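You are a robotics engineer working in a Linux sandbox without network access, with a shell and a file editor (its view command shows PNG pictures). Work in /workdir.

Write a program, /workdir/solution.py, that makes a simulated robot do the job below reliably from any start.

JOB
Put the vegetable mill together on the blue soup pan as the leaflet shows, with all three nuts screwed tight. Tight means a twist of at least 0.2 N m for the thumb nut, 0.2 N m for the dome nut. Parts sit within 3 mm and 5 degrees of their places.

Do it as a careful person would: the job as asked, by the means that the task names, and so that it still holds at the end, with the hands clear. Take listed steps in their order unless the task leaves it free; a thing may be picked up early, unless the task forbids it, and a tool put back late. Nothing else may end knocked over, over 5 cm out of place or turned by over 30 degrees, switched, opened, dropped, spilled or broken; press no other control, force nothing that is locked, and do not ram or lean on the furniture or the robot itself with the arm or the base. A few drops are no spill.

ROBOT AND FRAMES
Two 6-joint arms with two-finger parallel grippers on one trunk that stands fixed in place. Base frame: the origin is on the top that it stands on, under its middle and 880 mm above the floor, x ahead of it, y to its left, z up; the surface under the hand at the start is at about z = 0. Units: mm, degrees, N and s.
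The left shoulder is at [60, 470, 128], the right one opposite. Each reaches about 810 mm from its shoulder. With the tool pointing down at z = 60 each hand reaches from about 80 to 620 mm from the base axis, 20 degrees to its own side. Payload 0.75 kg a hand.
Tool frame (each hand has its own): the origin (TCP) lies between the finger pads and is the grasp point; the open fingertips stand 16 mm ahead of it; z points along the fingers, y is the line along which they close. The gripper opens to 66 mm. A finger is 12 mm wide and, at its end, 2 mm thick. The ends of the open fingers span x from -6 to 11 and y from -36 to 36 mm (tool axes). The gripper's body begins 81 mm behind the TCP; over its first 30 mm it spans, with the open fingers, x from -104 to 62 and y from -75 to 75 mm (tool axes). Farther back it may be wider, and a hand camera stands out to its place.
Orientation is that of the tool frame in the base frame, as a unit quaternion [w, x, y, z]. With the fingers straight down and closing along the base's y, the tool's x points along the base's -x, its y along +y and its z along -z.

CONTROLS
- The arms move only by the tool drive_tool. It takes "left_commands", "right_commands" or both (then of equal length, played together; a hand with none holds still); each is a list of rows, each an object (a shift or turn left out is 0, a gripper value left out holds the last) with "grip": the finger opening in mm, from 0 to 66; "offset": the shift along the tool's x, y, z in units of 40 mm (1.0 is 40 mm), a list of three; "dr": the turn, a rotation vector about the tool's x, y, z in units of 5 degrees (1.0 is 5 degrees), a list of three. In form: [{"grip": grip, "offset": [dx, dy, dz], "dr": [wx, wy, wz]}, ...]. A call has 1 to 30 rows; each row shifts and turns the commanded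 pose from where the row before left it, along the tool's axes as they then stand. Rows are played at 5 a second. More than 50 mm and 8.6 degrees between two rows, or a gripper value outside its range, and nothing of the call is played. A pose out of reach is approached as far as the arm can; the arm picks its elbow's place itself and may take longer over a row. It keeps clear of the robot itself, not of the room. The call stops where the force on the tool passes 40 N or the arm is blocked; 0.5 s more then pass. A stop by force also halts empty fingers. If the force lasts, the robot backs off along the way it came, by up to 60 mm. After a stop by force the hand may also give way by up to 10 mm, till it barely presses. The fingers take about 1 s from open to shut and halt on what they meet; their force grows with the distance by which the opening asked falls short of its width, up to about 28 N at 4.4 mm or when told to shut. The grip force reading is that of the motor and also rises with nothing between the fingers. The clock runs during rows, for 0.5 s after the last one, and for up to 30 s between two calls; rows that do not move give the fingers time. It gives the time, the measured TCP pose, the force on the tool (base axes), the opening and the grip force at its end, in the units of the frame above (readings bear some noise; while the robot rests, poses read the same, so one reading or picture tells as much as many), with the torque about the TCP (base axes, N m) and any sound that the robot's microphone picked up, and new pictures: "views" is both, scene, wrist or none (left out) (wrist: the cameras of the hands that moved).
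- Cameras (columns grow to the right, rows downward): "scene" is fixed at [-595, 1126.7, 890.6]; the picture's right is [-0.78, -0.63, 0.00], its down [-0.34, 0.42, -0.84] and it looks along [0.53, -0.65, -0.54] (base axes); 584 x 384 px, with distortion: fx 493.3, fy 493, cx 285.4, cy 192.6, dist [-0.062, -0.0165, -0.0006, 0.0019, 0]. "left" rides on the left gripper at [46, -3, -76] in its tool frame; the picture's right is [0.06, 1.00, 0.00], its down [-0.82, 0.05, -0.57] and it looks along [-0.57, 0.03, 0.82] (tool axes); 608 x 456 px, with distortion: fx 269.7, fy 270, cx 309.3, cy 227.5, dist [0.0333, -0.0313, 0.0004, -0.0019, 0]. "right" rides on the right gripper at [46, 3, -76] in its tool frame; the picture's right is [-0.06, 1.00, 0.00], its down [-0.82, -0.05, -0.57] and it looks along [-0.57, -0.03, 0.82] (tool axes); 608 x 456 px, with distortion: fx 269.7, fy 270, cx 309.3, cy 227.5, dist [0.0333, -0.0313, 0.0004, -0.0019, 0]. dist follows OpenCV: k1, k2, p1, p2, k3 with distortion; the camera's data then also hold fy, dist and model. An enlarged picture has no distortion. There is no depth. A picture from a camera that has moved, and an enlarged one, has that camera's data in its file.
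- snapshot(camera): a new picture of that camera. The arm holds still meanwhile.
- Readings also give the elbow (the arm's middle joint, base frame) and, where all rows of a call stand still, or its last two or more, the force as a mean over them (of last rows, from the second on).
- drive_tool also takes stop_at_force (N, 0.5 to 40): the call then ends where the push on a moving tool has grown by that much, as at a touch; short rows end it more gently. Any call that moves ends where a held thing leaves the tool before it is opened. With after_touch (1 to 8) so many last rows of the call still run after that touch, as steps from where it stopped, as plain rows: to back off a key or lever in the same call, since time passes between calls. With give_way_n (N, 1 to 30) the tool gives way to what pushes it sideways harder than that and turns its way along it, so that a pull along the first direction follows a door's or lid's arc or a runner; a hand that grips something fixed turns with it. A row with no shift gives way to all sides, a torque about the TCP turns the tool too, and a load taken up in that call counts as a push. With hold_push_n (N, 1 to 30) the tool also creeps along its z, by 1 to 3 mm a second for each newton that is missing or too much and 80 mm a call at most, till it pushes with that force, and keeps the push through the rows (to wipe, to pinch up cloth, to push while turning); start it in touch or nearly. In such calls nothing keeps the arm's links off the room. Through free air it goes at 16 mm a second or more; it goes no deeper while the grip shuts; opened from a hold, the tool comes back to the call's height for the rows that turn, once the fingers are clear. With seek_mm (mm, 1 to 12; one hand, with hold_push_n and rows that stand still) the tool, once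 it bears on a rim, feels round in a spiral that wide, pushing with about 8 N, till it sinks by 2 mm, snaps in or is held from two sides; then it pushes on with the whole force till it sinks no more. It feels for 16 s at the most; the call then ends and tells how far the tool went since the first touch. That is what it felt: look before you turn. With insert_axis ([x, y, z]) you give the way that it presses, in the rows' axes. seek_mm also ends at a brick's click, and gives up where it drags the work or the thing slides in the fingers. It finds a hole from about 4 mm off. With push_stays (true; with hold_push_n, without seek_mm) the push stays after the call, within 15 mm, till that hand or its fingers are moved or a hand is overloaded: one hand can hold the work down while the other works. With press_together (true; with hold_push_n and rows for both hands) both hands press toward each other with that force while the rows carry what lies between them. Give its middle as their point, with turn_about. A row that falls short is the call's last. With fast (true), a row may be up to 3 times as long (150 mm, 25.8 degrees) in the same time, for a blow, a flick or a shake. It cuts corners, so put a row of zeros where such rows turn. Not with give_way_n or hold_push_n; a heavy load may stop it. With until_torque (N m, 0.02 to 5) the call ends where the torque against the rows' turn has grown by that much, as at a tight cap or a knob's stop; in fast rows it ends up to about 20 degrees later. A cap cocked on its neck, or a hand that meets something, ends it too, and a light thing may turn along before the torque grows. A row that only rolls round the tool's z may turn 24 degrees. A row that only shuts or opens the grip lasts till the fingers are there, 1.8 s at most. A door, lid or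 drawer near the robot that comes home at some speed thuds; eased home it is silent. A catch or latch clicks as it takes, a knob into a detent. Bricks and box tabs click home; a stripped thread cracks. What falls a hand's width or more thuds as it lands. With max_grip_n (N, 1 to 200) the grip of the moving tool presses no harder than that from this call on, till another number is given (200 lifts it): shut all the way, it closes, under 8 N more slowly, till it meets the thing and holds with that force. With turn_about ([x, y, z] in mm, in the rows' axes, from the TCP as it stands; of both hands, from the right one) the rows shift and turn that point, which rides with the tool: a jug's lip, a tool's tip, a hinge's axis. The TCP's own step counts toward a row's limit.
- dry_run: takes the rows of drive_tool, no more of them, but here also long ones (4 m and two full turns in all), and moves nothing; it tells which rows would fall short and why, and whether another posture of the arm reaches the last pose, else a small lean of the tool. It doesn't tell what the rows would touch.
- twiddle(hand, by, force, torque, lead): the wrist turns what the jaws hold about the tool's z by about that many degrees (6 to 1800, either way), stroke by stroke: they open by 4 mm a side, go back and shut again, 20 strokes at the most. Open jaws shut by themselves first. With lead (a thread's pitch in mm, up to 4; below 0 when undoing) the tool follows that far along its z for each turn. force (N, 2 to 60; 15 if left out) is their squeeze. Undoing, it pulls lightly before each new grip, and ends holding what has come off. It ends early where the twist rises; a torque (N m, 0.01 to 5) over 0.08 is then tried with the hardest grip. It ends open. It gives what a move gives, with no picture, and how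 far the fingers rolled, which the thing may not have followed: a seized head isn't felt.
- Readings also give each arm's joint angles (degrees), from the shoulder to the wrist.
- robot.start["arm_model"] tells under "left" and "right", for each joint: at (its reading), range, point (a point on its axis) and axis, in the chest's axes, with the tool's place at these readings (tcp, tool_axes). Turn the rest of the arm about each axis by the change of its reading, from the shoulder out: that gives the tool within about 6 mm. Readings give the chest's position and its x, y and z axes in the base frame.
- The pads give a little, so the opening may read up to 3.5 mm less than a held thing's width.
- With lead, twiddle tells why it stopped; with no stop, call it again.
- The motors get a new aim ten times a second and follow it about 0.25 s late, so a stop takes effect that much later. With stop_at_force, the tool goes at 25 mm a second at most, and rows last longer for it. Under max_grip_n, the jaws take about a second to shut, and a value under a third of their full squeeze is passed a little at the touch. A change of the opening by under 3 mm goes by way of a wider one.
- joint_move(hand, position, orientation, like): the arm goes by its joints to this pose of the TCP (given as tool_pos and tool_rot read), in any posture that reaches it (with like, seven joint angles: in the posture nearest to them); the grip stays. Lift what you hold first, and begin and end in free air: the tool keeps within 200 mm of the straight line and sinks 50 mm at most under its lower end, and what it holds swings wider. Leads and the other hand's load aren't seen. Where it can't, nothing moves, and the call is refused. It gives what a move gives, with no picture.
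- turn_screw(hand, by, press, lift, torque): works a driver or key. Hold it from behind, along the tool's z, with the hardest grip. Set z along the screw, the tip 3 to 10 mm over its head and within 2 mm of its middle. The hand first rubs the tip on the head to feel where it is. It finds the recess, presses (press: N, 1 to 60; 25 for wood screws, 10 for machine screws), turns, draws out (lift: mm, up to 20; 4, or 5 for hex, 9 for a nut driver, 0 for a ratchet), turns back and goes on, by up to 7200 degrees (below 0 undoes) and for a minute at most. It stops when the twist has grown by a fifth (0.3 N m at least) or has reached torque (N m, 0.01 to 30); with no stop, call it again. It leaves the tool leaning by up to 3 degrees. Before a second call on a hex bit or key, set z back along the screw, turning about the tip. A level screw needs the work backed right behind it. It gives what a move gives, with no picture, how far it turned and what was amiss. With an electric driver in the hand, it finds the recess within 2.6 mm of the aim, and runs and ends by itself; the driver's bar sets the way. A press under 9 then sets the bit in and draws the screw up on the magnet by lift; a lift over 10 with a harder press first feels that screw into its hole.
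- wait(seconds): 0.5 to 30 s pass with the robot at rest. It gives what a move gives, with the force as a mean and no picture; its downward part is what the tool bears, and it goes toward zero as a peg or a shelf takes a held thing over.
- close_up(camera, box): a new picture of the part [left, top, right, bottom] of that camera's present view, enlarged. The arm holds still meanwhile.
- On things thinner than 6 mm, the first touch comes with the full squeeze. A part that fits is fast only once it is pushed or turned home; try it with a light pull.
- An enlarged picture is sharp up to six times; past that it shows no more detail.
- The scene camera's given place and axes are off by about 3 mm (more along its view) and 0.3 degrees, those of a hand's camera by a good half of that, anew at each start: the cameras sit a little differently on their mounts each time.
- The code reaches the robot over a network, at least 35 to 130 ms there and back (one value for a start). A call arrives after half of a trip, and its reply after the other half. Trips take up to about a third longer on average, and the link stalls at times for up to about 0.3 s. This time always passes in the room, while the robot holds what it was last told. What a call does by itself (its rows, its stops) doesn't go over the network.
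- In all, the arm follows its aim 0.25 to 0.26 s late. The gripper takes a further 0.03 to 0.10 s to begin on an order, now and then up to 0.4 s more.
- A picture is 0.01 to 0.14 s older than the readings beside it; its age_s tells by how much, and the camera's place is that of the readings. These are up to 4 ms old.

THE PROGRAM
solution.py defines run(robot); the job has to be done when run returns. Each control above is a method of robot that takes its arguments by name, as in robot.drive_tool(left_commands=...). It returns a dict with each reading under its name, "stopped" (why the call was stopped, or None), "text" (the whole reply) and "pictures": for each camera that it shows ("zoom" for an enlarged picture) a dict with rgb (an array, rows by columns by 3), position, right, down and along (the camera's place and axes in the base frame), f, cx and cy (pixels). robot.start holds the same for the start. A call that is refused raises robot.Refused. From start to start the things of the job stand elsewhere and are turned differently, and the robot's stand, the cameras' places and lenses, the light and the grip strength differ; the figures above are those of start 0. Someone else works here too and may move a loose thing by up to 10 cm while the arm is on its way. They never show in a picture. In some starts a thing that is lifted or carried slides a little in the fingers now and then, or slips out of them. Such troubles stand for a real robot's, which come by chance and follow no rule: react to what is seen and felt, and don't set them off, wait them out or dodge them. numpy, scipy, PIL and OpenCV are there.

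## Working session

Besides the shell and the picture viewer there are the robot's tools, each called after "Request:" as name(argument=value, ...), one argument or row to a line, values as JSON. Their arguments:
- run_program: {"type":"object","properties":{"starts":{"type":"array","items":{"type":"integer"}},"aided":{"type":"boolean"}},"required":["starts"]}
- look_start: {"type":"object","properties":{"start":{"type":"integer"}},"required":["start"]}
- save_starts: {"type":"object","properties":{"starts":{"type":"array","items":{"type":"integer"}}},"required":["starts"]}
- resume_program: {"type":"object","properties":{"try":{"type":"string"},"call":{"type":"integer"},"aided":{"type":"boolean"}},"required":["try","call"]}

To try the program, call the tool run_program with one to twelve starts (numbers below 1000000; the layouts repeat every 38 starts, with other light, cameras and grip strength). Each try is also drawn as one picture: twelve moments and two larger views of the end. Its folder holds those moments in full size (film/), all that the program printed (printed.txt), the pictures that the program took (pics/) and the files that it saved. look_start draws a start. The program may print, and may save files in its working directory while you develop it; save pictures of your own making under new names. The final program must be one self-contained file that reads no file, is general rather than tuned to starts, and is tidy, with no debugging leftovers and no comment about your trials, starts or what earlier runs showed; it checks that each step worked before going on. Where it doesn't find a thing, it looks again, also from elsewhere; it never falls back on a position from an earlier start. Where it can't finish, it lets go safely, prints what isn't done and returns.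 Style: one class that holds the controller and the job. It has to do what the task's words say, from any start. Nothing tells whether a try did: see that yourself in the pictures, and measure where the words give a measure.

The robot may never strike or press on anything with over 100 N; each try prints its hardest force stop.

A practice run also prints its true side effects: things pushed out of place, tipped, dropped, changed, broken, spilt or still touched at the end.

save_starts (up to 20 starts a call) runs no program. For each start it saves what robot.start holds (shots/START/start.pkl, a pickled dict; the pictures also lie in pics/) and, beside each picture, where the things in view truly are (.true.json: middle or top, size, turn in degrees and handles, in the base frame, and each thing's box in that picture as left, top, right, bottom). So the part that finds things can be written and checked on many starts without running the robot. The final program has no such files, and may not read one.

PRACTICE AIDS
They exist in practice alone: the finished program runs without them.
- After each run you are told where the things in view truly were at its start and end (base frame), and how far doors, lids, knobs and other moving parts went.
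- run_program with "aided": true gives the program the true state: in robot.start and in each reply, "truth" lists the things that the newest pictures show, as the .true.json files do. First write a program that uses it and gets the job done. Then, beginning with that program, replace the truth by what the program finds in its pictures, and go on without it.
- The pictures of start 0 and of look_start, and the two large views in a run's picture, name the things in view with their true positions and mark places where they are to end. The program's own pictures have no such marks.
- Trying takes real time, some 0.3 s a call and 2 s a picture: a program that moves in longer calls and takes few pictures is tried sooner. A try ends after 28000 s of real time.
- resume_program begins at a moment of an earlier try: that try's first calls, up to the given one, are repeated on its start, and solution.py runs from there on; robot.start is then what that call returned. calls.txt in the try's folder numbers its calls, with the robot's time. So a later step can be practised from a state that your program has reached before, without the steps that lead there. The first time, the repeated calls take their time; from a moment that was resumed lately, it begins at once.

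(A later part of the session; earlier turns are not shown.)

Request:
run_program(
  starts=[190,193,196,199,202,205,208,211,214,217,220,223],
  aided=false,
)

```text
start 190: the program ran to its end; ended at 1513 s after 1120 calls; force stops 0; side effects: none; picture: runs/053_start190/film.png
truly, at the start (base frame, mm): enamel soup pan middle [360.0, 220.0, 43.0], turned -90.0 degrees; mill bowl middle [313.0, 549.0, 47.0], turned -154.0 degrees; sieve disc middle [288.0, 20.0, 18.0], turned 90.0 degrees; mill paddle middle [432.0, 20.0, 62.0], turned 90.0 degrees; mill spring middle [475.0, -138.0, 29.0], turned 90.0 degrees; cross bar middle [360.0, -83.0, 25.0], turned 0.0 degrees; mill crank middle [88.0, -71.0, 25.0], turned -55.0 degrees; thumb nut middle [428.0, -138.0, 17.0], turned 90.0 degrees; thumb nut middle [380.0, -138.0, 17.0], turned 90.0 degrees; dome nut middle [242.0, -132.0, 19.0], turned -36.0 degrees; mill parts board middle [360.0, -38.0, 13.0], turned -90.0 degrees; vegetable mill leaflet middle [322.0, -421.0, 133.0], turned -96.0 degrees; switch middle [552.0, -232.0, 22.0], turned to -7.0 degrees (shut -7.0, open 7.0); lid middle [669.0, -220.0, 120.0], turned to -0.0 degrees (shut 0.0, open 88.0); switch middle [614.0, 242.0, 20.0], turned to -7.0 degrees (shut -7.0, open 7.0); reamer middle [670.0, 40.0, 171.0], turned to 0.0 degrees (shut 0.0, open 90.0)
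truly, at the end (base frame, mm): enamel soup pan middle [359.0, 220.0, 43.0], turned -90.0 degrees; mill bowl middle [315.0, 220.0, 120.0], turned -90.0 degrees; sieve disc middle [359.0, 221.0, 85.0], turned 135.0 degrees; mill paddle middle [359.0, 220.0, 131.0], turned -90.0 degrees; mill spring middle [359.0, 219.0, 126.0], turned -54.0 degrees; cross bar middle [359.0, 220.0, 151.0], turned 90.0 degrees; mill crank middle [359.0, 186.0, 183.0], turned -90.0 degrees; thumb nut middle [359.0, 328.0, 163.0], turned -88.0 degrees; thumb nut middle [359.0, 112.0, 163.0], turned 19.0 degrees; dome nut middle [359.0, 219.0, 180.0], turned 98.0 degrees; vegetable mill leaflet middle [322.0, -421.0, 133.0], turned -96.0 degrees; fourth upper bench drawer from the left middle [163.0, -401.0, -126.0], slid to 0.0 (shut 0.0, open 405.0)
truly, parts that move: switch turns from -7 (shut) to 7 (open) degrees: -7 at the start, -7 to -7 on the way, -7 at the end; lid turns from 0 (shut) to 88 (open) degrees: -0 at the start, -0 to -0 on the way, -0 at the end; switch turns from -7 (shut) to 7 (open) degrees: -7 at the start, -7 to -7 on the way, -7 at the end; reamer turns from 0 (shut) to 90 (open) degrees: 0 at the start, 0 to 0 on the way, 0 at the end; switch turns from -7 (shut) to 7 (open) degrees: -7 at the start, -7 to -7 on the way, -7 at the end; arm turns from 80 (shut) to 0 (open) degrees: 79.9 at the start, 79.9 to 79.9 on the way, 79.9 at the end; second upper bench drawer from the left slides from 0 (shut) to 405 (open) mm: 0 at the start, 0 to 0 on the way, 0 at the end; lever turns from 0 (shut) to 85 (open) degrees: 0.1 at the start, 0.1 to 0.1 on the way, 0.1 at the end
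Setback: the dome does not go home.
Setback: the dome does not go home.
Setback: the dome does not go home.

start 193: the program ran to its end; ended at 1334 s after 1013 calls; force stops 0; side effects: none; picture: runs/053_start193/film.png
truly, at the start (base frame, mm): enamel soup pan middle [360.0, 220.0, 43.0], turned -90.0 degrees; mill bowl middle [372.0, 504.0, 47.0], turned -174.0 degrees; sieve disc middle [148.0, 136.0, 9.0], turned 9.0 degrees; mill paddle middle [432.0, 20.0, 62.0], turned 90.0 degrees; mill spring middle [475.0, -138.0, 29.0], turned 90.0 degrees; cross bar middle [360.0, -83.0, 25.0], turned 0.0 degrees; mill crank middle [267.0, -138.0, 34.0], turned -180.0 degrees; thumb nut middle [148.0, 21.0, 8.0], turned -7.0 degrees; thumb nut middle [345.0, 4.0, 17.0], turned 176.0 degrees; dome nut middle [96.0, -57.0, 10.0], turned -109.0 degrees; mill parts board middle [360.0, -38.0, 13.0], turned -90.0 degrees; vegetable mill leaflet middle [350.0, -391.0, 133.0], turned -92.0 degrees; switch middle [552.0, -232.0, 22.0], turned to -7.0 degrees (shut -7.0, open 7.0); reamer middle [670.0, 40.0, 171.0], turned to 0.0 degrees (shut 0.0, open 90.0); third upper bench drawer from the left middle [163.0, 33.0, -126.0], slid to 0.0 (shut 0.0, open 405.0); citrus press middle [641.0, 40.0, 108.0], turned -90.0 degrees
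truly, at the end (base frame, mm): enamel soup pan middle [357.0, 223.0, 43.0], turned -90.0 degrees; mill bowl middle [400.0, 224.0, 120.0], turned 90.0 degrees; sieve disc middle [357.0, 224.0, 85.0], turned 36.0 degrees; mill paddle middle [356.0, 224.0, 131.0], turned 90.0 degrees; mill spring middle [356.0, 224.0, 126.0], turned 155.0 degrees; cross bar middle [357.0, 223.0, 151.0], turned -90.0 degrees; mill crank middle [355.0, 257.0, 183.0], turned 92.0 degrees; thumb nut middle [357.0, 115.0, 163.0], turned -42.0 degrees; thumb nut middle [356.0, 331.0, 163.0], turned 141.0 degrees; dome nut middle [356.0, 224.0, 179.0], turned -68.0 degrees; vegetable mill leaflet middle [350.0, -391.0, 133.0], turned -92.0 degrees
truly, parts that move: switch turns from -7 (shut) to 7 (open) degrees: -7 at the start, -7 to -7 on the way, -7 at the end; reamer turns from 0 (shut) to 90 (open) degrees: 0 at the start, 0 to 0 on the way, 0 at the end; third upper bench drawer from the left slides from 0 (shut) to 405 (open) mm: 0 at the start, 0 to 0 on the way, 0 at the end; lever turns from 0 (shut) to 85 (open) degrees: 0.1 at the start, 0.1 to 0.1 on the way, 0.1 at the end; second upper bench drawer from the left slides from 0 (shut) to 405 (open) mm: 0 at the start, 0 to 0 on the way, 0 at the end; sandwich press switch turns from -7 (shut) to 7 (open) degrees: -7 at the start, -7 to -7 on the way, -7 at the end; lid turns from 0 (shut) to 88 (open) degrees: -0 at the start, -0 to -0 on the way, -0 at the end; sandwich press plate turns from 0 (shut) to 100 (open) degrees: -0 at the start, -0 to -0 on the way, -0 at the end
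Setback: the dome does not go down.

start 196: the program ran to its end; ended at 1181 s after 901 calls; force stops 0; side effects: none; picture: runs/053_start196/film.png
truly, at the start (base frame, mm): enamel soup pan middle [310.0, 370.0, 43.0], turned -90.0 degrees; mill bowl middle [138.0, 664.0, 47.0], turned -88.0 degrees; sieve disc middle [238.0, 170.0, 18.0], turned 90.0 degrees; mill paddle middle [382.0, 170.0, 62.0], turned 90.0 degrees; mill spring middle [425.0, 12.0, 29.0], turned 90.0 degrees; cross bar middle [310.0, 67.0, 25.0], turned 0.0 degrees; mill crank middle [133.0, 247.0, 25.0], turned 89.0 degrees; thumb nut middle [294.0, 17.0, 17.0], turned 26.0 degrees; thumb nut middle [116.0, 90.0, 8.0], turned 144.0 degrees; dome nut middle [112.0, -44.0, 10.0], turned 80.0 degrees; vegetable mill leaflet middle [298.0, -267.0, 133.0], turned -91.0 degrees; lid middle [617.0, -370.0, 94.0], turned to -0.0 degrees (shut 0.0, open 100.0); reamer middle [620.0, 190.0, 171.0], turned to 0.0 degrees (shut 0.0, open 90.0); waffle iron middle [607.0, -370.0, 43.0], turned -90.0 degrees; mill parts board middle [310.0, 112.0, 13.0], turned -90.0 degrees; switch middle [564.0, 392.0, 20.0], turned to -7.0 degrees (shut -7.0, open 7.0)
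truly, at the end (base frame, mm): enamel soup pan middle [289.0, 332.0, 43.0], turned -92.0 degrees; mill bowl middle [332.0, 329.0, 120.0], turned 88.0 degrees; sieve disc middle [289.0, 331.0, 85.0], turned 132.0 degrees; mill paddle middle [289.0, 331.0, 131.0], turned 86.0 degrees; mill spring middle [289.0, 331.0, 126.0], turned -69.0 degrees; cross bar middle [289.0, 331.0, 151.0], turned -92.0 degrees; mill crank middle [290.0, 365.0, 183.0], turned 87.0 degrees; thumb nut middle [292.0, 438.0, 163.0], turned -44.0 degrees; thumb nut middle [284.0, 223.0, 163.0], turned 106.0 degrees; dome nut middle [289.0, 332.0, 180.0], turned 126.0 degrees; vegetable mill leaflet middle [298.0, -267.0, 133.0], turned -91.0 degrees
truly, parts that move: lid turns from 0 (shut) to 100 (open) degrees: -0 at the start, -0 to -0 on the way, -0 at the end; reamer turns from 0 (shut) to 90 (open) degrees: 0 at the start, 0 to 0 on the way, 0 at the end; switch turns from -7 (shut) to 7 (open) degrees: -7 at the start, -7 to -7 on the way, -7 at the end; arm turns from 80 (shut) to 0 (open) degrees: 79.9 at the start, 79.9 to 79.9 on the way, 79.9 at the end; lid turns from 0 (shut) to 100 (open) degrees: -0 at the start, -0 to -0 on the way, -0 at the end; lid turns from 0 (shut) to 88 (open) degrees: -0 at the start, -0 to -0 on the way, -0 at the end; switch turns from -7 (shut) to 7 (open) degrees: -7 at the start, -7 to -7 on the way, -7 at the end; switch turns from -7 (shut) to 7 (open) degrees: -7 at the start, -7 to -7 on the way, -7 at the end

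start 199: the program ran to its end; ended at 1408 s after 1080 calls; force stops 0; side effects: none; picture: runs/053_start199/film.png
truly, at the start (base frame, mm): enamel soup pan middle [349.0, 148.0, 43.0], turned 176.0 degrees; mill bowl middle [327.0, 452.0, 47.0], turned -160.0 degrees; sieve disc middle [288.0, -80.0, 18.0], turned 90.0 degrees; mill paddle middle [432.0, -80.0, 62.0], turned 90.0 degrees; mill spring middle [475.0, -238.0, 29.0], turned 90.0 degrees; cross bar middle [360.0, -183.0, 25.0], turned 0.0 degrees; mill crank middle [267.0, -238.0, 34.0], turned -180.0 degrees; thumb nut middle [436.0, -247.0, 17.0], turned -103.0 degrees; thumb nut middle [108.0, -106.0, 8.0], turned -100.0 degrees; dome nut middle [126.0, -234.0, 10.0], turned -165.0 degrees; mill parts board middle [360.0, -138.0, 13.0], turned -90.0 degrees; switch middle [552.0, -332.0, 22.0], turned to -7.0 degrees (shut -7.0, open 7.0); vegetable mill leaflet middle [332.0, -494.0, 133.0], turned -90.0 degrees; lid middle [669.0, -320.0, 120.0], turned to -0.0 degrees (shut 0.0, open 88.0); reamer middle [670.0, -60.0, 171.0], turned to 0.0 degrees (shut 0.0, open 90.0); switch middle [614.0, 142.0, 20.0], turned to -7.0 degrees (shut -7.0, open 7.0)
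truly, at the end (base frame, mm): enamel soup pan middle [348.0, 151.0, 43.0], turned 179.0 degrees; mill bowl middle [350.0, 195.0, 120.0], turned 178.0 degrees; sieve disc middle [349.0, 152.0, 85.0], turned 113.0 degrees; mill paddle middle [349.0, 151.0, 131.0], turned 177.0 degrees; mill spring middle [349.0, 152.0, 126.0], turned -168.0 degrees; cross bar middle [349.0, 152.0, 151.0], turned -2.0 degrees; mill crank middle [316.0, 151.0, 183.0], turned 180.0 degrees; thumb nut middle [457.0, 148.0, 163.0], turned -79.0 degrees; thumb nut middle [241.0, 155.0, 163.0], turned -75.0 degrees; dome nut middle [349.0, 151.0, 179.0], turned -1.0 degrees; vegetable mill leaflet middle [331.0, -496.0, 133.0], turned -90.0 degrees; lever middle [412.0, 720.0, 189.0], turned to 0.1 degrees (shut 0.0, open 85.0)
truly, parts that move: switch turns from -7 (shut) to 7 (open) degrees: -7 at the start, -7 to -7 on the way, -7 at the end; lid turns from 0 (shut) to 88 (open) degrees: -0 at the start, -0 to -0 on the way, -0 at the end; reamer turns from 0 (shut) to 90 (open) degrees: 0 at the start, 0 to 0 on the way, 0 at the end; switch turns from -7 (shut) to 7 (open) degrees: -7 at the start, -7 to -7 on the way, -7 at the end; switch turns from -7 (shut) to 7 (open) degrees: -7 at the start, -7 to -7 on the way, -7 at the end; arm turns from 80 (shut) to 0 (open) degrees: 79.9 at the start, 79.9 to 79.9 on the way, 79.9 at the end; lever turns from 0 (shut) to 85 (open) degrees: 0.1 at the start, 0.1 to 0.1 on the way, 0.1 at the end; sandwich press switch turns from -7 (shut) to 7 (open) degrees: -7 at the start, -7 to -7 on the way, -7 at the end
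Setback: stopped in row 1 (right hand): the held thing left the tool; the commanded pose is now the measured one.

start 202: the program ran to its end; ended at 1515 s after 1139 calls; force stops 0; side effects: none; picture: runs/053_start202/film.png
truly, at the start (base frame, mm): enamel soup pan middle [360.0, 120.0, 43.0], turned -90.0 degrees; mill bowl middle [376.0, 413.0, 47.0], turned -171.0 degrees; sieve disc middle [288.0, -80.0, 18.0], turned 90.0 degrees; mill paddle middle [432.0, -80.0, 62.0], turned 90.0 degrees; mill spring middle [475.0, -238.0, 29.0], turned 90.0 degrees; cross bar middle [360.0, -183.0, 25.0], turned 0.0 degrees; mill crank middle [267.0, -238.0, 34.0], turned -180.0 degrees; thumb nut middle [175.0, -134.0, 8.0], turned 106.0 degrees; thumb nut middle [60.0, -77.0, 8.0], turned 101.0 degrees; dome nut middle [336.0, -238.0, 19.0], turned 90.0 degrees; mill parts board middle [360.0, -138.0, 13.0], turned -90.0 degrees; vegetable mill leaflet middle [367.0, -498.0, 133.0], turned -95.0 degrees; lid middle [669.0, -320.0, 120.0], turned to -0.0 degrees (shut 0.0, open 88.0); reamer middle [670.0, -60.0, 171.0], turned to 0.0 degrees (shut 0.0, open 90.0); switch middle [614.0, 142.0, 20.0], turned to -7.0 degrees (shut -7.0, open 7.0); citrus press middle [641.0, -60.0, 108.0], turned -90.0 degrees
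truly, at the end (base frame, mm): enamel soup pan middle [342.0, 158.0, 43.0], turned -88.0 degrees; mill bowl middle [385.0, 159.0, 120.0], turned 91.0 degrees; sieve disc middle [341.0, 158.0, 85.0], turned 99.0 degrees; mill paddle middle [341.0, 159.0, 131.0], turned 94.0 degrees; mill spring middle [341.0, 160.0, 126.0], turned 105.0 degrees; cross bar middle [341.0, 158.0, 151.0], turned -89.0 degrees; mill crank middle [338.0, 192.0, 183.0], turned 93.0 degrees; thumb nut middle [344.0, 50.0, 163.0], turned 109.0 degrees; thumb nut middle [339.0, 266.0, 163.0], turned -55.0 degrees; dome nut middle [341.0, 159.0, 180.0], turned 44.0 degrees; vegetable mill leaflet middle [367.0, -498.0, 133.0], turned -95.0 degrees; lever middle [412.0, 720.0, 189.0], turned to 0.1 degrees (shut 0.0, open 85.0)
truly, parts that move: lid turns from 0 (shut) to 88 (open) degrees: -0 at the start, -0 to -0 on the way, -0 at the end; reamer turns from 0 (shut) to 90 (open) degrees: 0 at the start, 0 to 0 on the way, 0 at the end; switch turns from -7 (shut) to 7 (open) degrees: -7 at the start, -7 to -7 on the way, -7 at the end; lever turns from 0 (shut) to 85 (open) degrees: 0.1 at the start, 0.1 to 0.1 on the way, 0.1 at the end; third upper bench drawer from the left slides from 0 (shut) to 405 (open) mm: 0 at the start, 0 to 0 on the way, 0 at the end; sandwich press switch turns from -7 (shut) to 7 (open) degrees: -7 at the start, -7 to -7 on the way, -7 at the end; sandwich press plate turns from 0 (shut) to 100 (open) degrees: -0 at the start, -0 to -0 on the way, -0 at the end; second upper bench drawer from the left slides from 0 (shut) to 405 (open) mm: 0 at the start, 0 to 0 on the way, 0 at the end
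Setback: stopped in row 1 (left hand): the held thing left the tool; the commanded pose is now the measured one.
Setback: the bar does not go home.

start 205: the program ran to its end; ended at 1100 s after 844 calls; force stops 0; side effects: none; picture: runs/053_start205/film.png
truly, at the start (base frame, mm): enamel soup pan middle [360.0, 270.0, 43.0], turned -90.0 degrees; mill bowl middle [348.0, 550.0, 47.0], turned -178.0 degrees; sieve disc middle [165.0, 179.0, 9.0], turned 32.0 degrees; mill paddle middle [432.0, 70.0, 62.0], turned 90.0 degrees; mill spring middle [475.0, -88.0, 29.0], turned 90.0 degrees; cross bar middle [360.0, -33.0, 25.0], turned 0.0 degrees; mill crank middle [267.0, -88.0, 34.0], turned -180.0 degrees; thumb nut middle [428.0, -88.0, 17.0], turned 90.0 degrees; thumb nut middle [380.0, -88.0, 17.0], turned 90.0 degrees; dome nut middle [336.0, -88.0, 19.0], turned 90.0 degrees; mill parts board middle [360.0, 12.0, 13.0], turned -90.0 degrees; switch middle [552.0, -182.0, 22.0], turned to -7.0 degrees (shut -7.0, open 7.0); reamer middle [670.0, 90.0, 171.0], turned to 0.0 degrees (shut 0.0, open 90.0); vegetable mill leaflet middle [358.0, -364.0, 133.0], turned -80.0 degrees; lid middle [669.0, -170.0, 120.0], turned to -0.0 degrees (shut 0.0, open 88.0); switch middle [614.0, 292.0, 20.0], turned to -7.0 degrees (shut -7.0, open 7.0)
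truly, at the end (base frame, mm): enamel soup pan middle [359.0, 270.0, 43.0], turned -90.0 degrees; mill bowl middle [403.0, 271.0, 120.0], turned 90.0 degrees; sieve disc middle [360.0, 271.0, 85.0], turned 82.0 degrees; mill paddle middle [360.0, 271.0, 131.0], turned 89.0 degrees; mill spring middle [359.0, 271.0, 126.0], turned -8.0 degrees; cross bar middle [359.0, 270.0, 151.0], turned -90.0 degrees; mill crank middle [359.0, 305.0, 183.0], turned 90.0 degrees; thumb nut middle [359.0, 163.0, 163.0], turned 34.0 degrees; thumb nut middle [359.0, 379.0, 163.0], turned -173.0 degrees; dome nut middle [359.0, 272.0, 180.0], turned -114.0 degrees; vegetable mill leaflet middle [358.0, -364.0, 133.0], turned -80.0 degrees
truly, parts that move: switch turns from -7 (shut) to 7 (open) degrees: -7 at the start, -7 to -7 on the way, -7 at the end; reamer turns from 0 (shut) to 90 (open) degrees: 0 at the start, 0 to 0 on the way, 0 at the end; lid turns from 0 (shut) to 88 (open) degrees: -0 at the start, -0 to -0 on the way, -0 at the end; switch turns from -7 (shut) to 7 (open) degrees: -7 at the start, -7 to -7 on the way, -7 at the end; switch turns from -7 (shut) to 7 (open) degrees: -7 at the start, -7 to -7 on the way, -7 at the end; arm turns from 80 (shut) to 0 (open) degrees: 79.9 at the start, 79.9 to 79.9 on the way, 79.9 at the end; lever turns from 0 (shut) to 85 (open) degrees: 0.1 at the start, 0.1 to 0.1 on the way, 0.1 at the end; sandwich press switch turns from -7 (shut) to 7 (open) degrees: -7 at the start, -7 to -7 on the way, -7 at the end

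start 208: the program ran to its end; ended at 1375 s after 1082 calls; force stops 0; side effects: none; picture: runs/053_start208/film.png
truly, at the start (base frame, mm): enamel soup pan middle [331.0, 241.0, 43.0], turned -90.0 degrees; mill bowl middle [366.0, 533.0, 47.0], turned -1.0 degrees; sieve disc middle [132.0, 130.0, 9.0], turned -171.0 degrees; mill paddle middle [432.0, 20.0, 62.0], turned 90.0 degrees; mill spring middle [475.0, -138.0, 29.0], turned 90.0 degrees; cross bar middle [360.0, -83.0, 25.0], turned 0.0 degrees; mill crank middle [267.0, -138.0, 34.0], turned -180.0 degrees; thumb nut middle [388.0, -154.0, 17.0], turned -178.0 degrees; thumb nut middle [157.0, -82.0, 8.0], turned -107.0 degrees; dome nut middle [84.0, -66.0, 10.0], turned -166.0 degrees; mill parts board middle [360.0, -38.0, 13.0], turned -90.0 degrees; switch middle [614.0, 242.0, 20.0], turned to -7.0 degrees (shut -7.0, open 7.0); raclette pan middle [644.0, 314.0, 47.0], turned -90.0 degrees; switch middle [552.0, -232.0, 22.0], turned to -7.0 degrees (shut -7.0, open 7.0); vegetable mill leaflet middle [354.0, -420.0, 133.0], turned -93.0 degrees; reamer middle [670.0, 40.0, 171.0], turned to 0.0 degrees (shut 0.0, open 90.0)
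truly, at the end (base frame, mm): enamel soup pan middle [331.0, 242.0, 43.0], turned -90.0 degrees; mill bowl middle [374.0, 242.0, 120.0], turned 90.0 degrees; sieve disc middle [332.0, 241.0, 85.0], turned -36.0 degrees; mill paddle middle [331.0, 241.0, 131.0], turned 90.0 degrees; mill spring middle [331.0, 242.0, 126.0], turned 66.0 degrees; cross bar middle [330.0, 241.0, 151.0], turned -90.0 degrees; mill crank middle [330.0, 275.0, 183.0], turned 91.0 degrees; thumb nut middle [330.0, 350.0, 163.0], turned 44.0 degrees; thumb nut middle [331.0, 134.0, 163.0], turned -120.0 degrees; dome nut middle [331.0, 242.0, 180.0], turned 34.0 degrees; vegetable mill leaflet middle [354.0, -420.0, 133.0], turned -93.0 degrees
truly, parts that move: switch turns from -7 (shut) to 7 (open) degrees: -7 at the start, -7 to -7 on the way, -7 at the end; switch turns from -7 (shut) to 7 (open) degrees: -7 at the start, -7 to -7 on the way, -7 at the end; reamer turns from 0 (shut) to 90 (open) degrees: 0 at the start, 0 to 0 on the way, 0 at the end; lid turns from 0 (shut) to 88 (open) degrees: -0 at the start, -0 to -0 on the way, -0 at the end; switch turns from -7 (shut) to 7 (open) degrees: -7 at the start, -7 to -7 on the way, -7 at the end; arm turns from 80 (shut) to 0 (open) degrees: 79.9 at the start, 79.9 to 79.9 on the way, 79.9 at the end; third upper bench drawer from the left slides from 0 (shut) to 405 (open) mm: 0 at the start, 0 to 0 on the way, 0 at the end; second upper bench drawer from the left slides from 0 (shut) to 405 (open) mm: 0 at the start, 0 to 0 on the way, 0 at the end
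Setback: the disc does not go home.
Setback: the disc does not go home.
Setback: the disc does not go home.
Setback: the bar does not go home.
Setback: the bar does not go home.

start 211: the program ran to its end; ended at 1339 s after 1011 calls; force stops 0; side effects: none; picture: runs/053_start211/film.png
truly, at the start (base frame, mm): enamel soup pan middle [294.0, 386.0, 43.0], turned -3.0 degrees; mill bowl middle [200.0, 698.0, 47.0], turned -167.0 degrees; sieve disc middle [238.0, 170.0, 18.0], turned 90.0 degrees; mill paddle middle [382.0, 170.0, 62.0], turned 90.0 degrees; mill spring middle [425.0, 12.0, 29.0], turned 90.0 degrees; cross bar middle [310.0, 67.0, 25.0], turned 0.0 degrees; mill crank middle [217.0, 12.0, 34.0], turned -180.0 degrees; thumb nut middle [378.0, 12.0, 17.0], turned 90.0 degrees; thumb nut middle [108.0, 51.0, 8.0], turned 25.0 degrees; dome nut middle [329.0, 4.0, 19.0], turned 45.0 degrees; vegetable mill leaflet middle [318.0, -257.0, 133.0], turned -87.0 degrees; switch middle [564.0, 392.0, 20.0], turned to -7.0 degrees (shut -7.0, open 7.0); reamer middle [620.0, 190.0, 171.0], turned to 0.0 degrees (shut 0.0, open 90.0); mill parts board middle [310.0, 112.0, 13.0], turned -90.0 degrees; raclette pan middle [594.0, 464.0, 47.0], turned -90.0 degrees; lid middle [617.0, -370.0, 94.0], turned to -0.0 degrees (shut 0.0, open 100.0)
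truly, at the end (base frame, mm): enamel soup pan middle [312.0, 334.0, 43.0], turned -3.0 degrees; mill bowl middle [314.0, 377.0, 120.0], turned 177.0 degrees; sieve disc middle [311.0, 334.0, 85.0], turned 176.0 degrees; mill paddle middle [311.0, 333.0, 131.0], turned 177.0 degrees; mill spring middle [311.0, 333.0, 126.0], turned 20.0 degrees; cross bar middle [312.0, 333.0, 151.0], turned -3.0 degrees; mill crank middle [278.0, 334.0, 183.0], turned 177.0 degrees; thumb nut middle [419.0, 327.0, 163.0], turned 154.0 degrees; thumb nut middle [204.0, 338.0, 163.0], turned 64.0 degrees; dome nut middle [311.0, 333.0, 180.0], turned -146.0 degrees; vegetable mill leaflet middle [318.0, -257.0, 133.0], turned -87.0 degrees
truly, parts that move: switch turns from -7 (shut) to 7 (open) degrees: -7 at the start, -7 to -7 on the way, -7 at the end; reamer turns from 0 (shut) to 90 (open) degrees: 0 at the start, 0 to 0 on the way, 0 at the end; lid turns from 0 (shut) to 100 (open) degrees: -0 at the start, -0 to -0 on the way, -0 at the end; arm turns from 80 (shut) to 0 (open) degrees: 79.9 at the start, 79.9 to 79.9 on the way, 79.9 at the end; third upper bench drawer from the left slides from 0 (shut) to 405 (open) mm: 0 at the start, 0 to 0 on the way, 0 at the end; lid turns from 0 (shut) to 88 (open) degrees: -0 at the start, -0 to -0 on the way, -0 at the end; lid turns from 0 (shut) to 88 (open) degrees: -0 at the start, -0 to -0 on the way, -0 at the end; lid turns from 0 (shut) to 100 (open) degrees: -0 at the start, -0 to -0 on the way, -0 at the end
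Setback: the views do not agree.
Setback: the pan is not where it was.
Setback: the nut 2 does not go down.
Setback: the dome does not go home.

start 214: the program ran to its end; ended at 1596 s after 1013 calls; force stops 0; side effects: none; picture: runs/053_start214/film.png
truly, at the start (base frame, mm): enamel soup pan middle [360.0, 220.0, 43.0], turned -90.0 degrees; mill bowl middle [335.0, 509.0, 47.0], turned 175.0 degrees; sieve disc middle [288.0, 20.0, 18.0], turned 90.0 degrees; mill paddle middle [432.0, 20.0, 62.0], turned 90.0 degrees; mill spring middle [475.0, -138.0, 29.0], turned 90.0 degrees; cross bar middle [360.0, -83.0, 25.0], turned 0.0 degrees; mill crank middle [134.0, -63.0, 25.0], turned 142.0 degrees; thumb nut middle [317.0, -145.0, 17.0], turned 30.0 degrees; thumb nut middle [369.0, -135.0, 17.0], turned -66.0 degrees; dome nut middle [219.0, 122.0, 10.0], turned 13.0 degrees; mill parts board middle [360.0, -38.0, 13.0], turned -90.0 degrees; vegetable mill leaflet middle [358.0, -400.0, 133.0], turned -87.0 degrees; switch middle [552.0, -232.0, 22.0], turned to -7.0 degrees (shut -7.0, open 7.0); lid middle [669.0, -220.0, 120.0], turned to -0.0 degrees (shut 0.0, open 88.0); reamer middle [670.0, 40.0, 171.0], turned to 0.0 degrees (shut 0.0, open 90.0); switch middle [614.0, 242.0, 20.0], turned to -7.0 degrees (shut -7.0, open 7.0)
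truly, at the end (base frame, mm): enamel soup pan middle [360.0, 220.0, 43.0], turned -90.0 degrees; mill bowl middle [405.0, 218.0, 120.0], turned 89.0 degrees; sieve disc middle [362.0, 218.0, 85.0], turned 112.0 degrees; mill paddle middle [362.0, 217.0, 131.0], turned -136.0 degrees; mill spring middle [362.0, 216.0, 126.0], turned -24.0 degrees; cross bar middle [362.0, 218.0, 151.0], turned 89.0 degrees; mill crank middle [134.0, -63.0, 25.0], turned 142.0 degrees; thumb nut middle [579.0, 573.0, 8.0], turned -129.0 degrees; thumb nut middle [369.0, -135.0, 17.0], turned -66.0 degrees; dome nut middle [219.0, 122.0, 10.0], turned 13.0 degrees; vegetable mill leaflet middle [358.0, -400.0, 133.0], turned -87.0 degrees; fourth upper bench drawer from the left middle [163.0, -401.0, -126.0], slid to 0.0 (shut 0.0, open 405.0)
truly, parts that move: switch turns from -7 (shut) to 7 (open) degrees: -7 at the start, -7 to -7 on the way, -7 at the end; lid turns from 0 (shut) to 88 (open) degrees: -0 at the start, -0 to -0 on the way, -0 at the end; reamer turns from 0 (shut) to 90 (open) degrees: 0 at the start, 0 to 0 on the way, 0 at the end; switch turns from -7 (shut) to 7 (open) degrees: -7 at the start, -7 to -7 on the way, -7 at the end; switch turns from -7 (shut) to 7 (open) degrees: -7 at the start, -7 to -7 on the way, -7 at the end; arm turns from 80 (shut) to 0 (open) degrees: 79.9 at the start, 79.9 to 79.9 on the way, 79.9 at the end; fourth upper bench drawer from the left slides from 0 (shut) to 405 (open) mm: 0 at the start, 0 to 0 on the way, 0 at the end; sandwich press switch turns from -7 (shut) to 7 (open) degrees: -7 at the start, -7 to -7 on the way, -7 at the end
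Setback: the bowl does not go home.
Setback: the bar does not go home.
Setback: stopped in row 1 (left hand): the held thing left the tool; the commanded pose is now the measured one.
Setback: the nut 1 was not found.
Setback: the nut 1 was not found.
Setback: the nut 1 was not found.
Setback: the nut 1 was not found.
Setback: the nut 1 was not found.
Setback: the nut 1 was not found.
Setback: the nut 1 was not found.
Setback: the nut 1 was not found.
Setback: the nut 1 was not found.
Setback: the nut 1 was not found.
Not done: screw thumb nut 1 tight; screw thumb nut 2 tight; put the crank in place; screw the dome nut tight; turn the crank along the bar; centre the bowl.

start 217: the program ran to its end; ended at 1302 s after 1015 calls; force stops 0; side effects: none; picture: runs/053_start217/film.png
truly, at the start (base frame, mm): enamel soup pan middle [345.0, 199.0, 43.0], turned -89.0 degrees; mill bowl middle [364.0, 485.0, 47.0], turned -86.0 degrees; sieve disc middle [288.0, -30.0, 18.0], turned 90.0 degrees; mill paddle middle [432.0, -30.0, 62.0], turned 90.0 degrees; mill spring middle [475.0, -188.0, 29.0], turned 90.0 degrees; cross bar middle [360.0, -133.0, 25.0], turned 0.0 degrees; mill crank middle [267.0, -188.0, 34.0], turned -180.0 degrees; thumb nut middle [428.0, -188.0, 17.0], turned 90.0 degrees; thumb nut middle [380.0, -188.0, 17.0], turned 90.0 degrees; dome nut middle [92.0, -38.0, 10.0], turned 21.0 degrees; mill parts board middle [360.0, -88.0, 13.0], turned -90.0 degrees; vegetable mill leaflet middle [350.0, -457.0, 133.0], turned -94.0 degrees; switch middle [614.0, 192.0, 20.0], turned to -7.0 degrees (shut -7.0, open 7.0); switch middle [552.0, -282.0, 22.0], turned to -7.0 degrees (shut -7.0, open 7.0); reamer middle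 [670.0, -10.0, 171.0], turned to 0.0 degrees (shut 0.0, open 90.0); citrus press middle [641.0, -10.0, 108.0], turned -90.0 degrees
truly, at the end (base frame, mm): enamel soup pan middle [345.0, 199.0, 43.0], turned -89.0 degrees; mill bowl middle [302.0, 200.0, 120.0], turned -89.0 degrees; sieve disc middle [345.0, 202.0, 85.0], turned 111.0 degrees; mill paddle middle [346.0, 201.0, 131.0], turned -87.0 degrees; mill spring middle [345.0, 201.0, 126.0], turned -110.0 degrees; cross bar middle [345.0, 201.0, 151.0], turned 91.0 degrees; mill crank middle [348.0, 167.0, 182.0], turned -86.0 degrees; thumb nut middle [343.0, 309.0, 163.0], turned -56.0 degrees; thumb nut middle [348.0, 93.0, 163.0], turned 169.0 degrees; vegetable mill leaflet middle [350.0, -457.0, 133.0], turned -94.0 degrees
truly, parts that move: switch turns from -7 (shut) to 7 (open) degrees: -7 at the start, -7 to -7 on the way, -7 at the end; switch turns from -7 (shut) to 7 (open) degrees: -7 at the start, -7 to -7 on the way, -7 at the end; reamer turns from 0 (shut) to 90 (open) degrees: 0 at the start, 0 to 0 on the way, 0 at the end; lid turns from 0 (shut) to 88 (open) degrees: -0 at the start, -0 to -0 on the way, -0 at the end; switch turns from -7 (shut) to 7 (open) degrees: -7 at the start, -7 to -7 on the way, -7 at the end; second upper bench drawer from the left slides from 0 (shut) to 405 (open) mm: 0 at the start, 0 to 0 on the way, 0 at the end; lever turns from 0 (shut) to 85 (open) degrees: 0.1 at the start, 0.1 to 0.1 on the way, 0.1 at the end; arm turns from 80 (shut) to 0 (open) degrees: 79.9 at the start, 79.9 to 79.9 on the way, 79.9 at the end
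Setback: the nut 1 does not go home.

start 220: the program ran to its end; ended at 1543 s after 1166 calls; force stops 0; side effects: none; picture: runs/053_start220/film.png
truly, at the start (base frame, mm): enamel soup pan middle [310.0, 170.0, 43.0], turned -90.0 degrees; mill bowl middle [318.0, 447.0, 47.0], turned -178.0 degrees; sieve disc middle [181.0, -37.0, 18.0], turned -101.0 degrees; mill paddle middle [382.0, -30.0, 62.0], turned 90.0 degrees; mill spring middle [425.0, -188.0, 29.0], turned 90.0 degrees; cross bar middle [310.0, -133.0, 25.0], turned 0.0 degrees; mill crank middle [217.0, -188.0, 34.0], turned -180.0 degrees; thumb nut middle [378.0, -188.0, 17.0], turned 90.0 degrees; thumb nut middle [330.0, -188.0, 17.0], turned 90.0 degrees; dome nut middle [286.0, -188.0, 19.0], turned 90.0 degrees; mill parts board middle [310.0, -88.0, 13.0], turned -90.0 degrees; reamer middle [620.0, -10.0, 171.0], turned to 0.0 degrees (shut 0.0, open 90.0); switch middle [564.0, 192.0, 20.0], turned to -7.0 degrees (shut -7.0, open 7.0); citrus press middle [591.0, -10.0, 108.0], turned -90.0 degrees; vegetable mill leaflet middle [312.0, -454.0, 133.0], turned -89.0 degrees; arm middle [682.0, -10.0, 367.0], turned to 79.9 degrees (shut 80.0, open 0.0)
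truly, at the end (base frame, mm): enamel soup pan middle [309.0, 175.0, 43.0], turned -90.0 degrees; mill bowl middle [264.0, 176.0, 120.0], turned -90.0 degrees; sieve disc middle [308.0, 177.0, 85.0], turned -68.0 degrees; mill paddle middle [308.0, 176.0, 131.0], turned -91.0 degrees; mill spring middle [308.0, 177.0, 126.0], turned 68.0 degrees; cross bar middle [308.0, 176.0, 151.0], turned 90.0 degrees; mill crank middle [309.0, 142.0, 182.0], turned -89.0 degrees; thumb nut middle [308.0, 284.0, 163.0], turned -13.0 degrees; thumb nut middle [308.0, 68.0, 163.0], turned -31.0 degrees; dome nut middle [308.0, 175.0, 180.0], turned -43.0 degrees; vegetable mill leaflet middle [312.0, -454.0, 133.0], turned -89.0 degrees; lever middle [362.0, 770.0, 189.0], turned to 0.1 degrees (shut 0.0, open 85.0)
truly, parts that move: reamer turns from 0 (shut) to 90 (open) degrees: 0 at the start, 0 to 0 on the way, 0 at the end; switch turns from -7 (shut) to 7 (open) degrees: -7 at the start, -7 to -7 on the way, -7 at the end; arm turns from 80 (shut) to 0 (open) degrees: 79.9 at the start, 79.9 to 79.9 on the way, 79.9 at the end; lid turns from 0 (shut) to 88 (open) degrees: -0 at the start, -0 to -0 on the way, -0 at the end; lever turns from 0 (shut) to 85 (open) degrees: 0.1 at the start, 0.1 to 0.1 on the way, 0.1 at the end; switch turns from -7 (shut) to 7 (open) degrees: -7 at the start, -7 to -7 on the way, -7 at the end; switch turns from -7 (shut) to 7 (open) degrees: -7 at the start, -7 to -7 on the way, -7 at the end; sandwich press switch turns from -7 (shut) to 7 (open) degrees: -7 at the start, -7 to -7 on the way, -7 at the end
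Setback: the nut 2 does not go down.
Setback: the crank does not go home.

start 223: the program ran to its end; ended at 1141 s after 891 calls; force stops 0; side effects: none; picture: runs/053_start223/film.png
truly, at the start (base frame, mm): enamel soup pan middle [361.0, 323.0, 43.0], turned -92.0 degrees; mill bowl middle [253.0, 638.0, 47.0], turned 90.0 degrees; sieve disc middle [288.0, 120.0, 18.0], turned 90.0 degrees; mill paddle middle [432.0, 120.0, 62.0], turned 90.0 degrees; mill spring middle [475.0, -38.0, 29.0], turned 90.0 degrees; cross bar middle [360.0, 17.0, 25.0], turned 0.0 degrees; mill crank middle [267.0, -38.0, 34.0], turned -180.0 degrees; thumb nut middle [344.0, -27.0, 17.0], turned -111.0 degrees; thumb nut middle [155.0, -38.0, 8.0], turned 8.0 degrees; dome nut middle [221.0, 279.0, 10.0], turned -71.0 degrees; mill parts board middle [360.0, 62.0, 13.0], turned -90.0 degrees; vegetable mill leaflet middle [369.0, -308.0, 133.0], turned -92.0 degrees; switch middle [552.0, -132.0, 22.0], turned to -7.0 degrees (shut -7.0, open 7.0); lid middle [669.0, -120.0, 120.0], turned to -0.0 degrees (shut 0.0, open 88.0); egg cooker middle [664.0, -120.0, 37.0], turned -90.0 degrees; reamer middle [670.0, 140.0, 171.0], turned to 0.0 degrees (shut 0.0, open 90.0)
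truly, at the end (base frame, mm): enamel soup pan middle [360.0, 322.0, 43.0], turned -92.0 degrees; mill bowl middle [402.0, 320.0, 120.0], turned 88.0 degrees; sieve disc middle [359.0, 322.0, 85.0], turned 110.0 degrees; mill paddle middle [358.0, 322.0, 131.0], turned 86.0 degrees; mill spring middle [358.0, 323.0, 126.0], turned -44.0 degrees; cross bar middle [359.0, 322.0, 151.0], turned 88.0 degrees; mill crank middle [359.0, 356.0, 183.0], turned 89.0 degrees; thumb nut middle [363.0, 430.0, 163.0], turned 121.0 degrees; thumb nut middle [354.0, 214.0, 163.0], turned 17.0 degrees; dome nut middle [358.0, 323.0, 180.0], turned 170.0 degrees; vegetable mill leaflet middle [369.0, -308.0, 133.0], turned -92.0 degrees
truly, parts that move: switch turns from -7 (shut) to 7 (open) degrees: -7 at the start, -7 to -7 on the way, -7 at the end; lid turns from 0 (shut) to 88 (open) degrees: -0 at the start, -0 to -0 on the way, -0 at the end; reamer turns from 0 (shut) to 90 (open) degrees: 0 at the start, 0 to 0 on the way, 0 at the end; switch turns from -7 (shut) to 7 (open) degrees: -7 at the start, -7 to -7 on the way, -7 at the end; switch turns from -7 (shut) to 7 (open) degrees: -7 at the start, -7 to -7 on the way, -7 at the end; arm turns from 80 (shut) to 0 (open) degrees: 79.9 at the start, 79.9 to 79.9 on the way, 79.9 at the end; sandwich press switch turns from -7 (shut) to 7 (open) degrees: -7 at the start, -7 to -7 on the way, -7 at the end; lever turns from 0 (shut) to 85 (open) degrees: 0.1 at the start, 0.1 to 0.1 on the way, 0.1 at the end
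Setback: the bar is not where it was.
Setback: stopped in row 1 (left hand): the held thing left the tool; the commanded pose is now the measured one.
Setback: the nut 2 is not where it was.
```

```bash
cd /workdir && ls runs | tail -14 && for s in 217 211 214; do echo "== $s"; ls runs/053_start$s runs/053_start$s/film; cat runs/053_start$s/printed.txt; done; cmp solution.py sol_053.py && echo same
```

```text
051_start180
052_start180
053_start190
053_start193
053_start196
053_start199
053_start202
053_start205
053_start208
053_start211
053_start214
053_start217
053_start220
053_start223
== 217
runs/053_start217:
calls.txt
film
film.png
pics
printed.txt
solution.py

runs/053_start217/film:
00_0s.png
01_54s.png
02_90s.png
03_142s.png
04_204s.png
05_316s.png
06_437s.png
07_643s.png
08_753s.png
09_933s.png
10_1090s.png
11_1302s.png
Setback: the nut 1 does not go home.
== 211
runs/053_start211:
calls.txt
film
film.png
pics
printed.txt
solution.py

runs/053_start211/film:
00_0s.png
01_33s.png
02_92s.png
03_144s.png
04_208s.png
05_330s.png
06_461s.png
07_711s.png
08_835s.png
09_978s.png
10_1204s.png
11_1339s.png
Setback: the views do not agree.
Setback: the pan is not where it was.
Setback: the nut 2 does not go down.
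Setback: the dome does not go home.
== 214
runs/053_start214:
calls.txt
film
film.png
pics
printed.txt
solution.py

runs/053_start214/film:
00_0s.png
01_51s.png
02_98s.png
03_158s.png
04_255s.png
05_360s.png
06_563s.png
07_739s.png
08_915s.png
09_1134s.png
10_1326s.png
11_1596s.png
Setback: the bowl does not go home.
Setback: the bar does not go home.
Setback: stopped in row 1 (left hand): the held thing left the tool; the commanded pose is now the measured one.
Setback: the nut 1 was not found.
Setback: the nut 1 was not found.
Setback: the nut 1 was not found.
Setback: the nut 1 was not found.
Setback: the nut 1 was not found.
Setback: the nut 1 was not found.
Setback: the nut 1 was not found.
Setback: the nut 1 was not found.
Setback: the nut 1 was not found.
Setback: the nut 1 was not found.
Not done: screw thumb nut 1 tight; screw thumb nut 2 tight; put the crank in place; screw the dome nut tight; turn the crank along the bar; centre the bowl.
same
```

View /workdir/runs/053_start217/film.png

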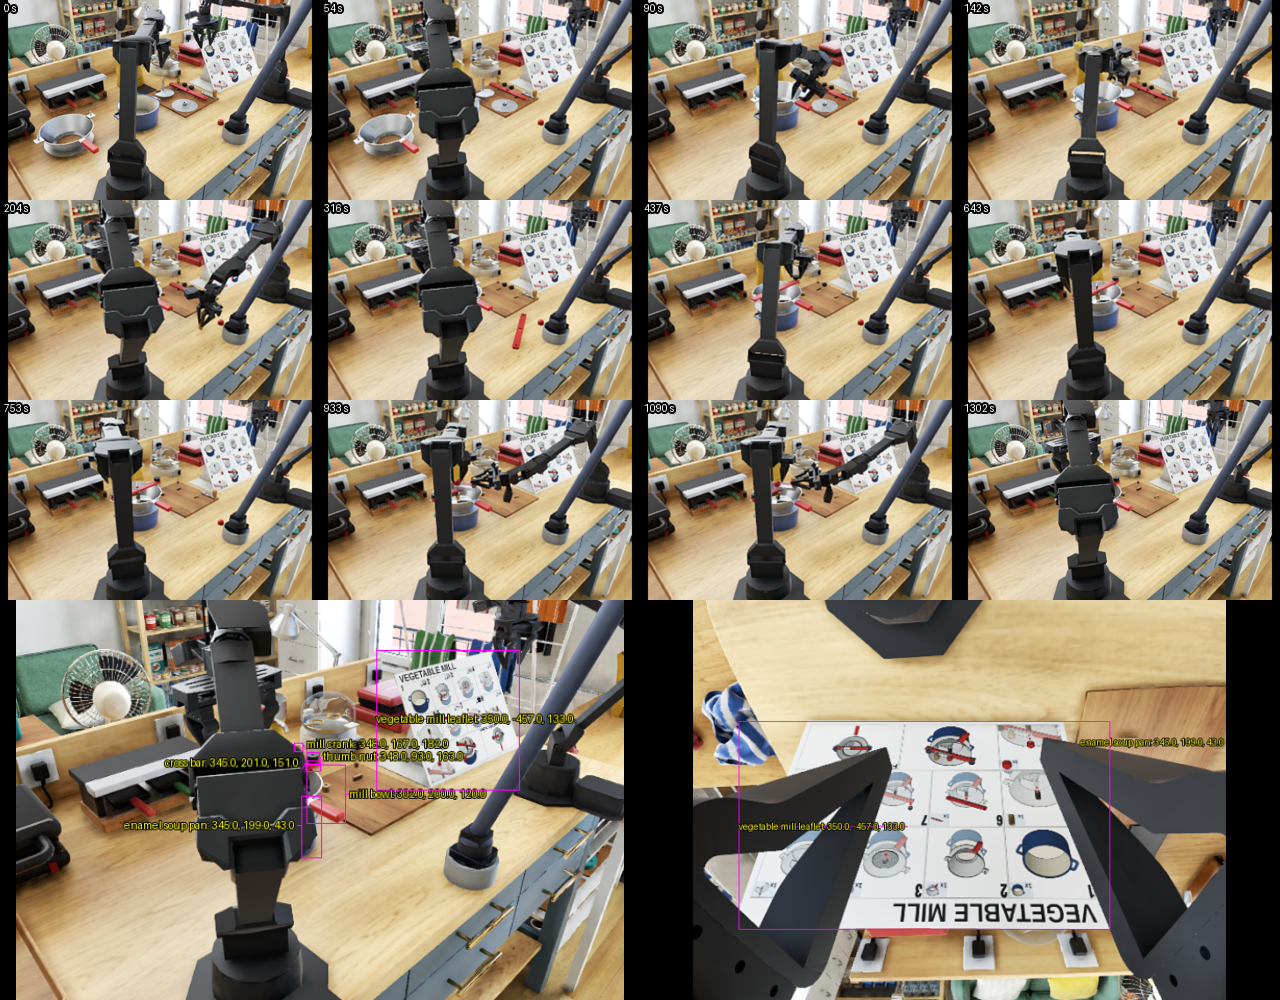

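```bash
cd /workdir && ls runs/053_start217/pics | grep png | tail -6; tail -12 runs/053_start217/calls.txt | cut -c1-260; for s in 214 199 202 223; do echo "== $s"; grep -n -i -B6 -A3 "left the tool" runs/053_start$s/calls.txt | cut -c1-260 | head -24; done
```

```text
976_left.png
988_left.png
991_left.png
992_zoom.png
996_left.png
997_zoom.png
1004 1275.8 s drive_tool
1005 1278.5 s drive_tool
1006 1282.3 s drive_tool
1007 1282.4 s snapshot
1008 1282.5 s close_up
1009 1284.0 s drive_tool
1010 1287.8 s drive_tool
1011 1294.4 s drive_tool
1012 1294.4 s snapshot
1013 1294.6 s close_up
1014 1301.3 s drive_tool
1015 1302.1 s drive_tool
== 214
== 199
== 202
== 223
```

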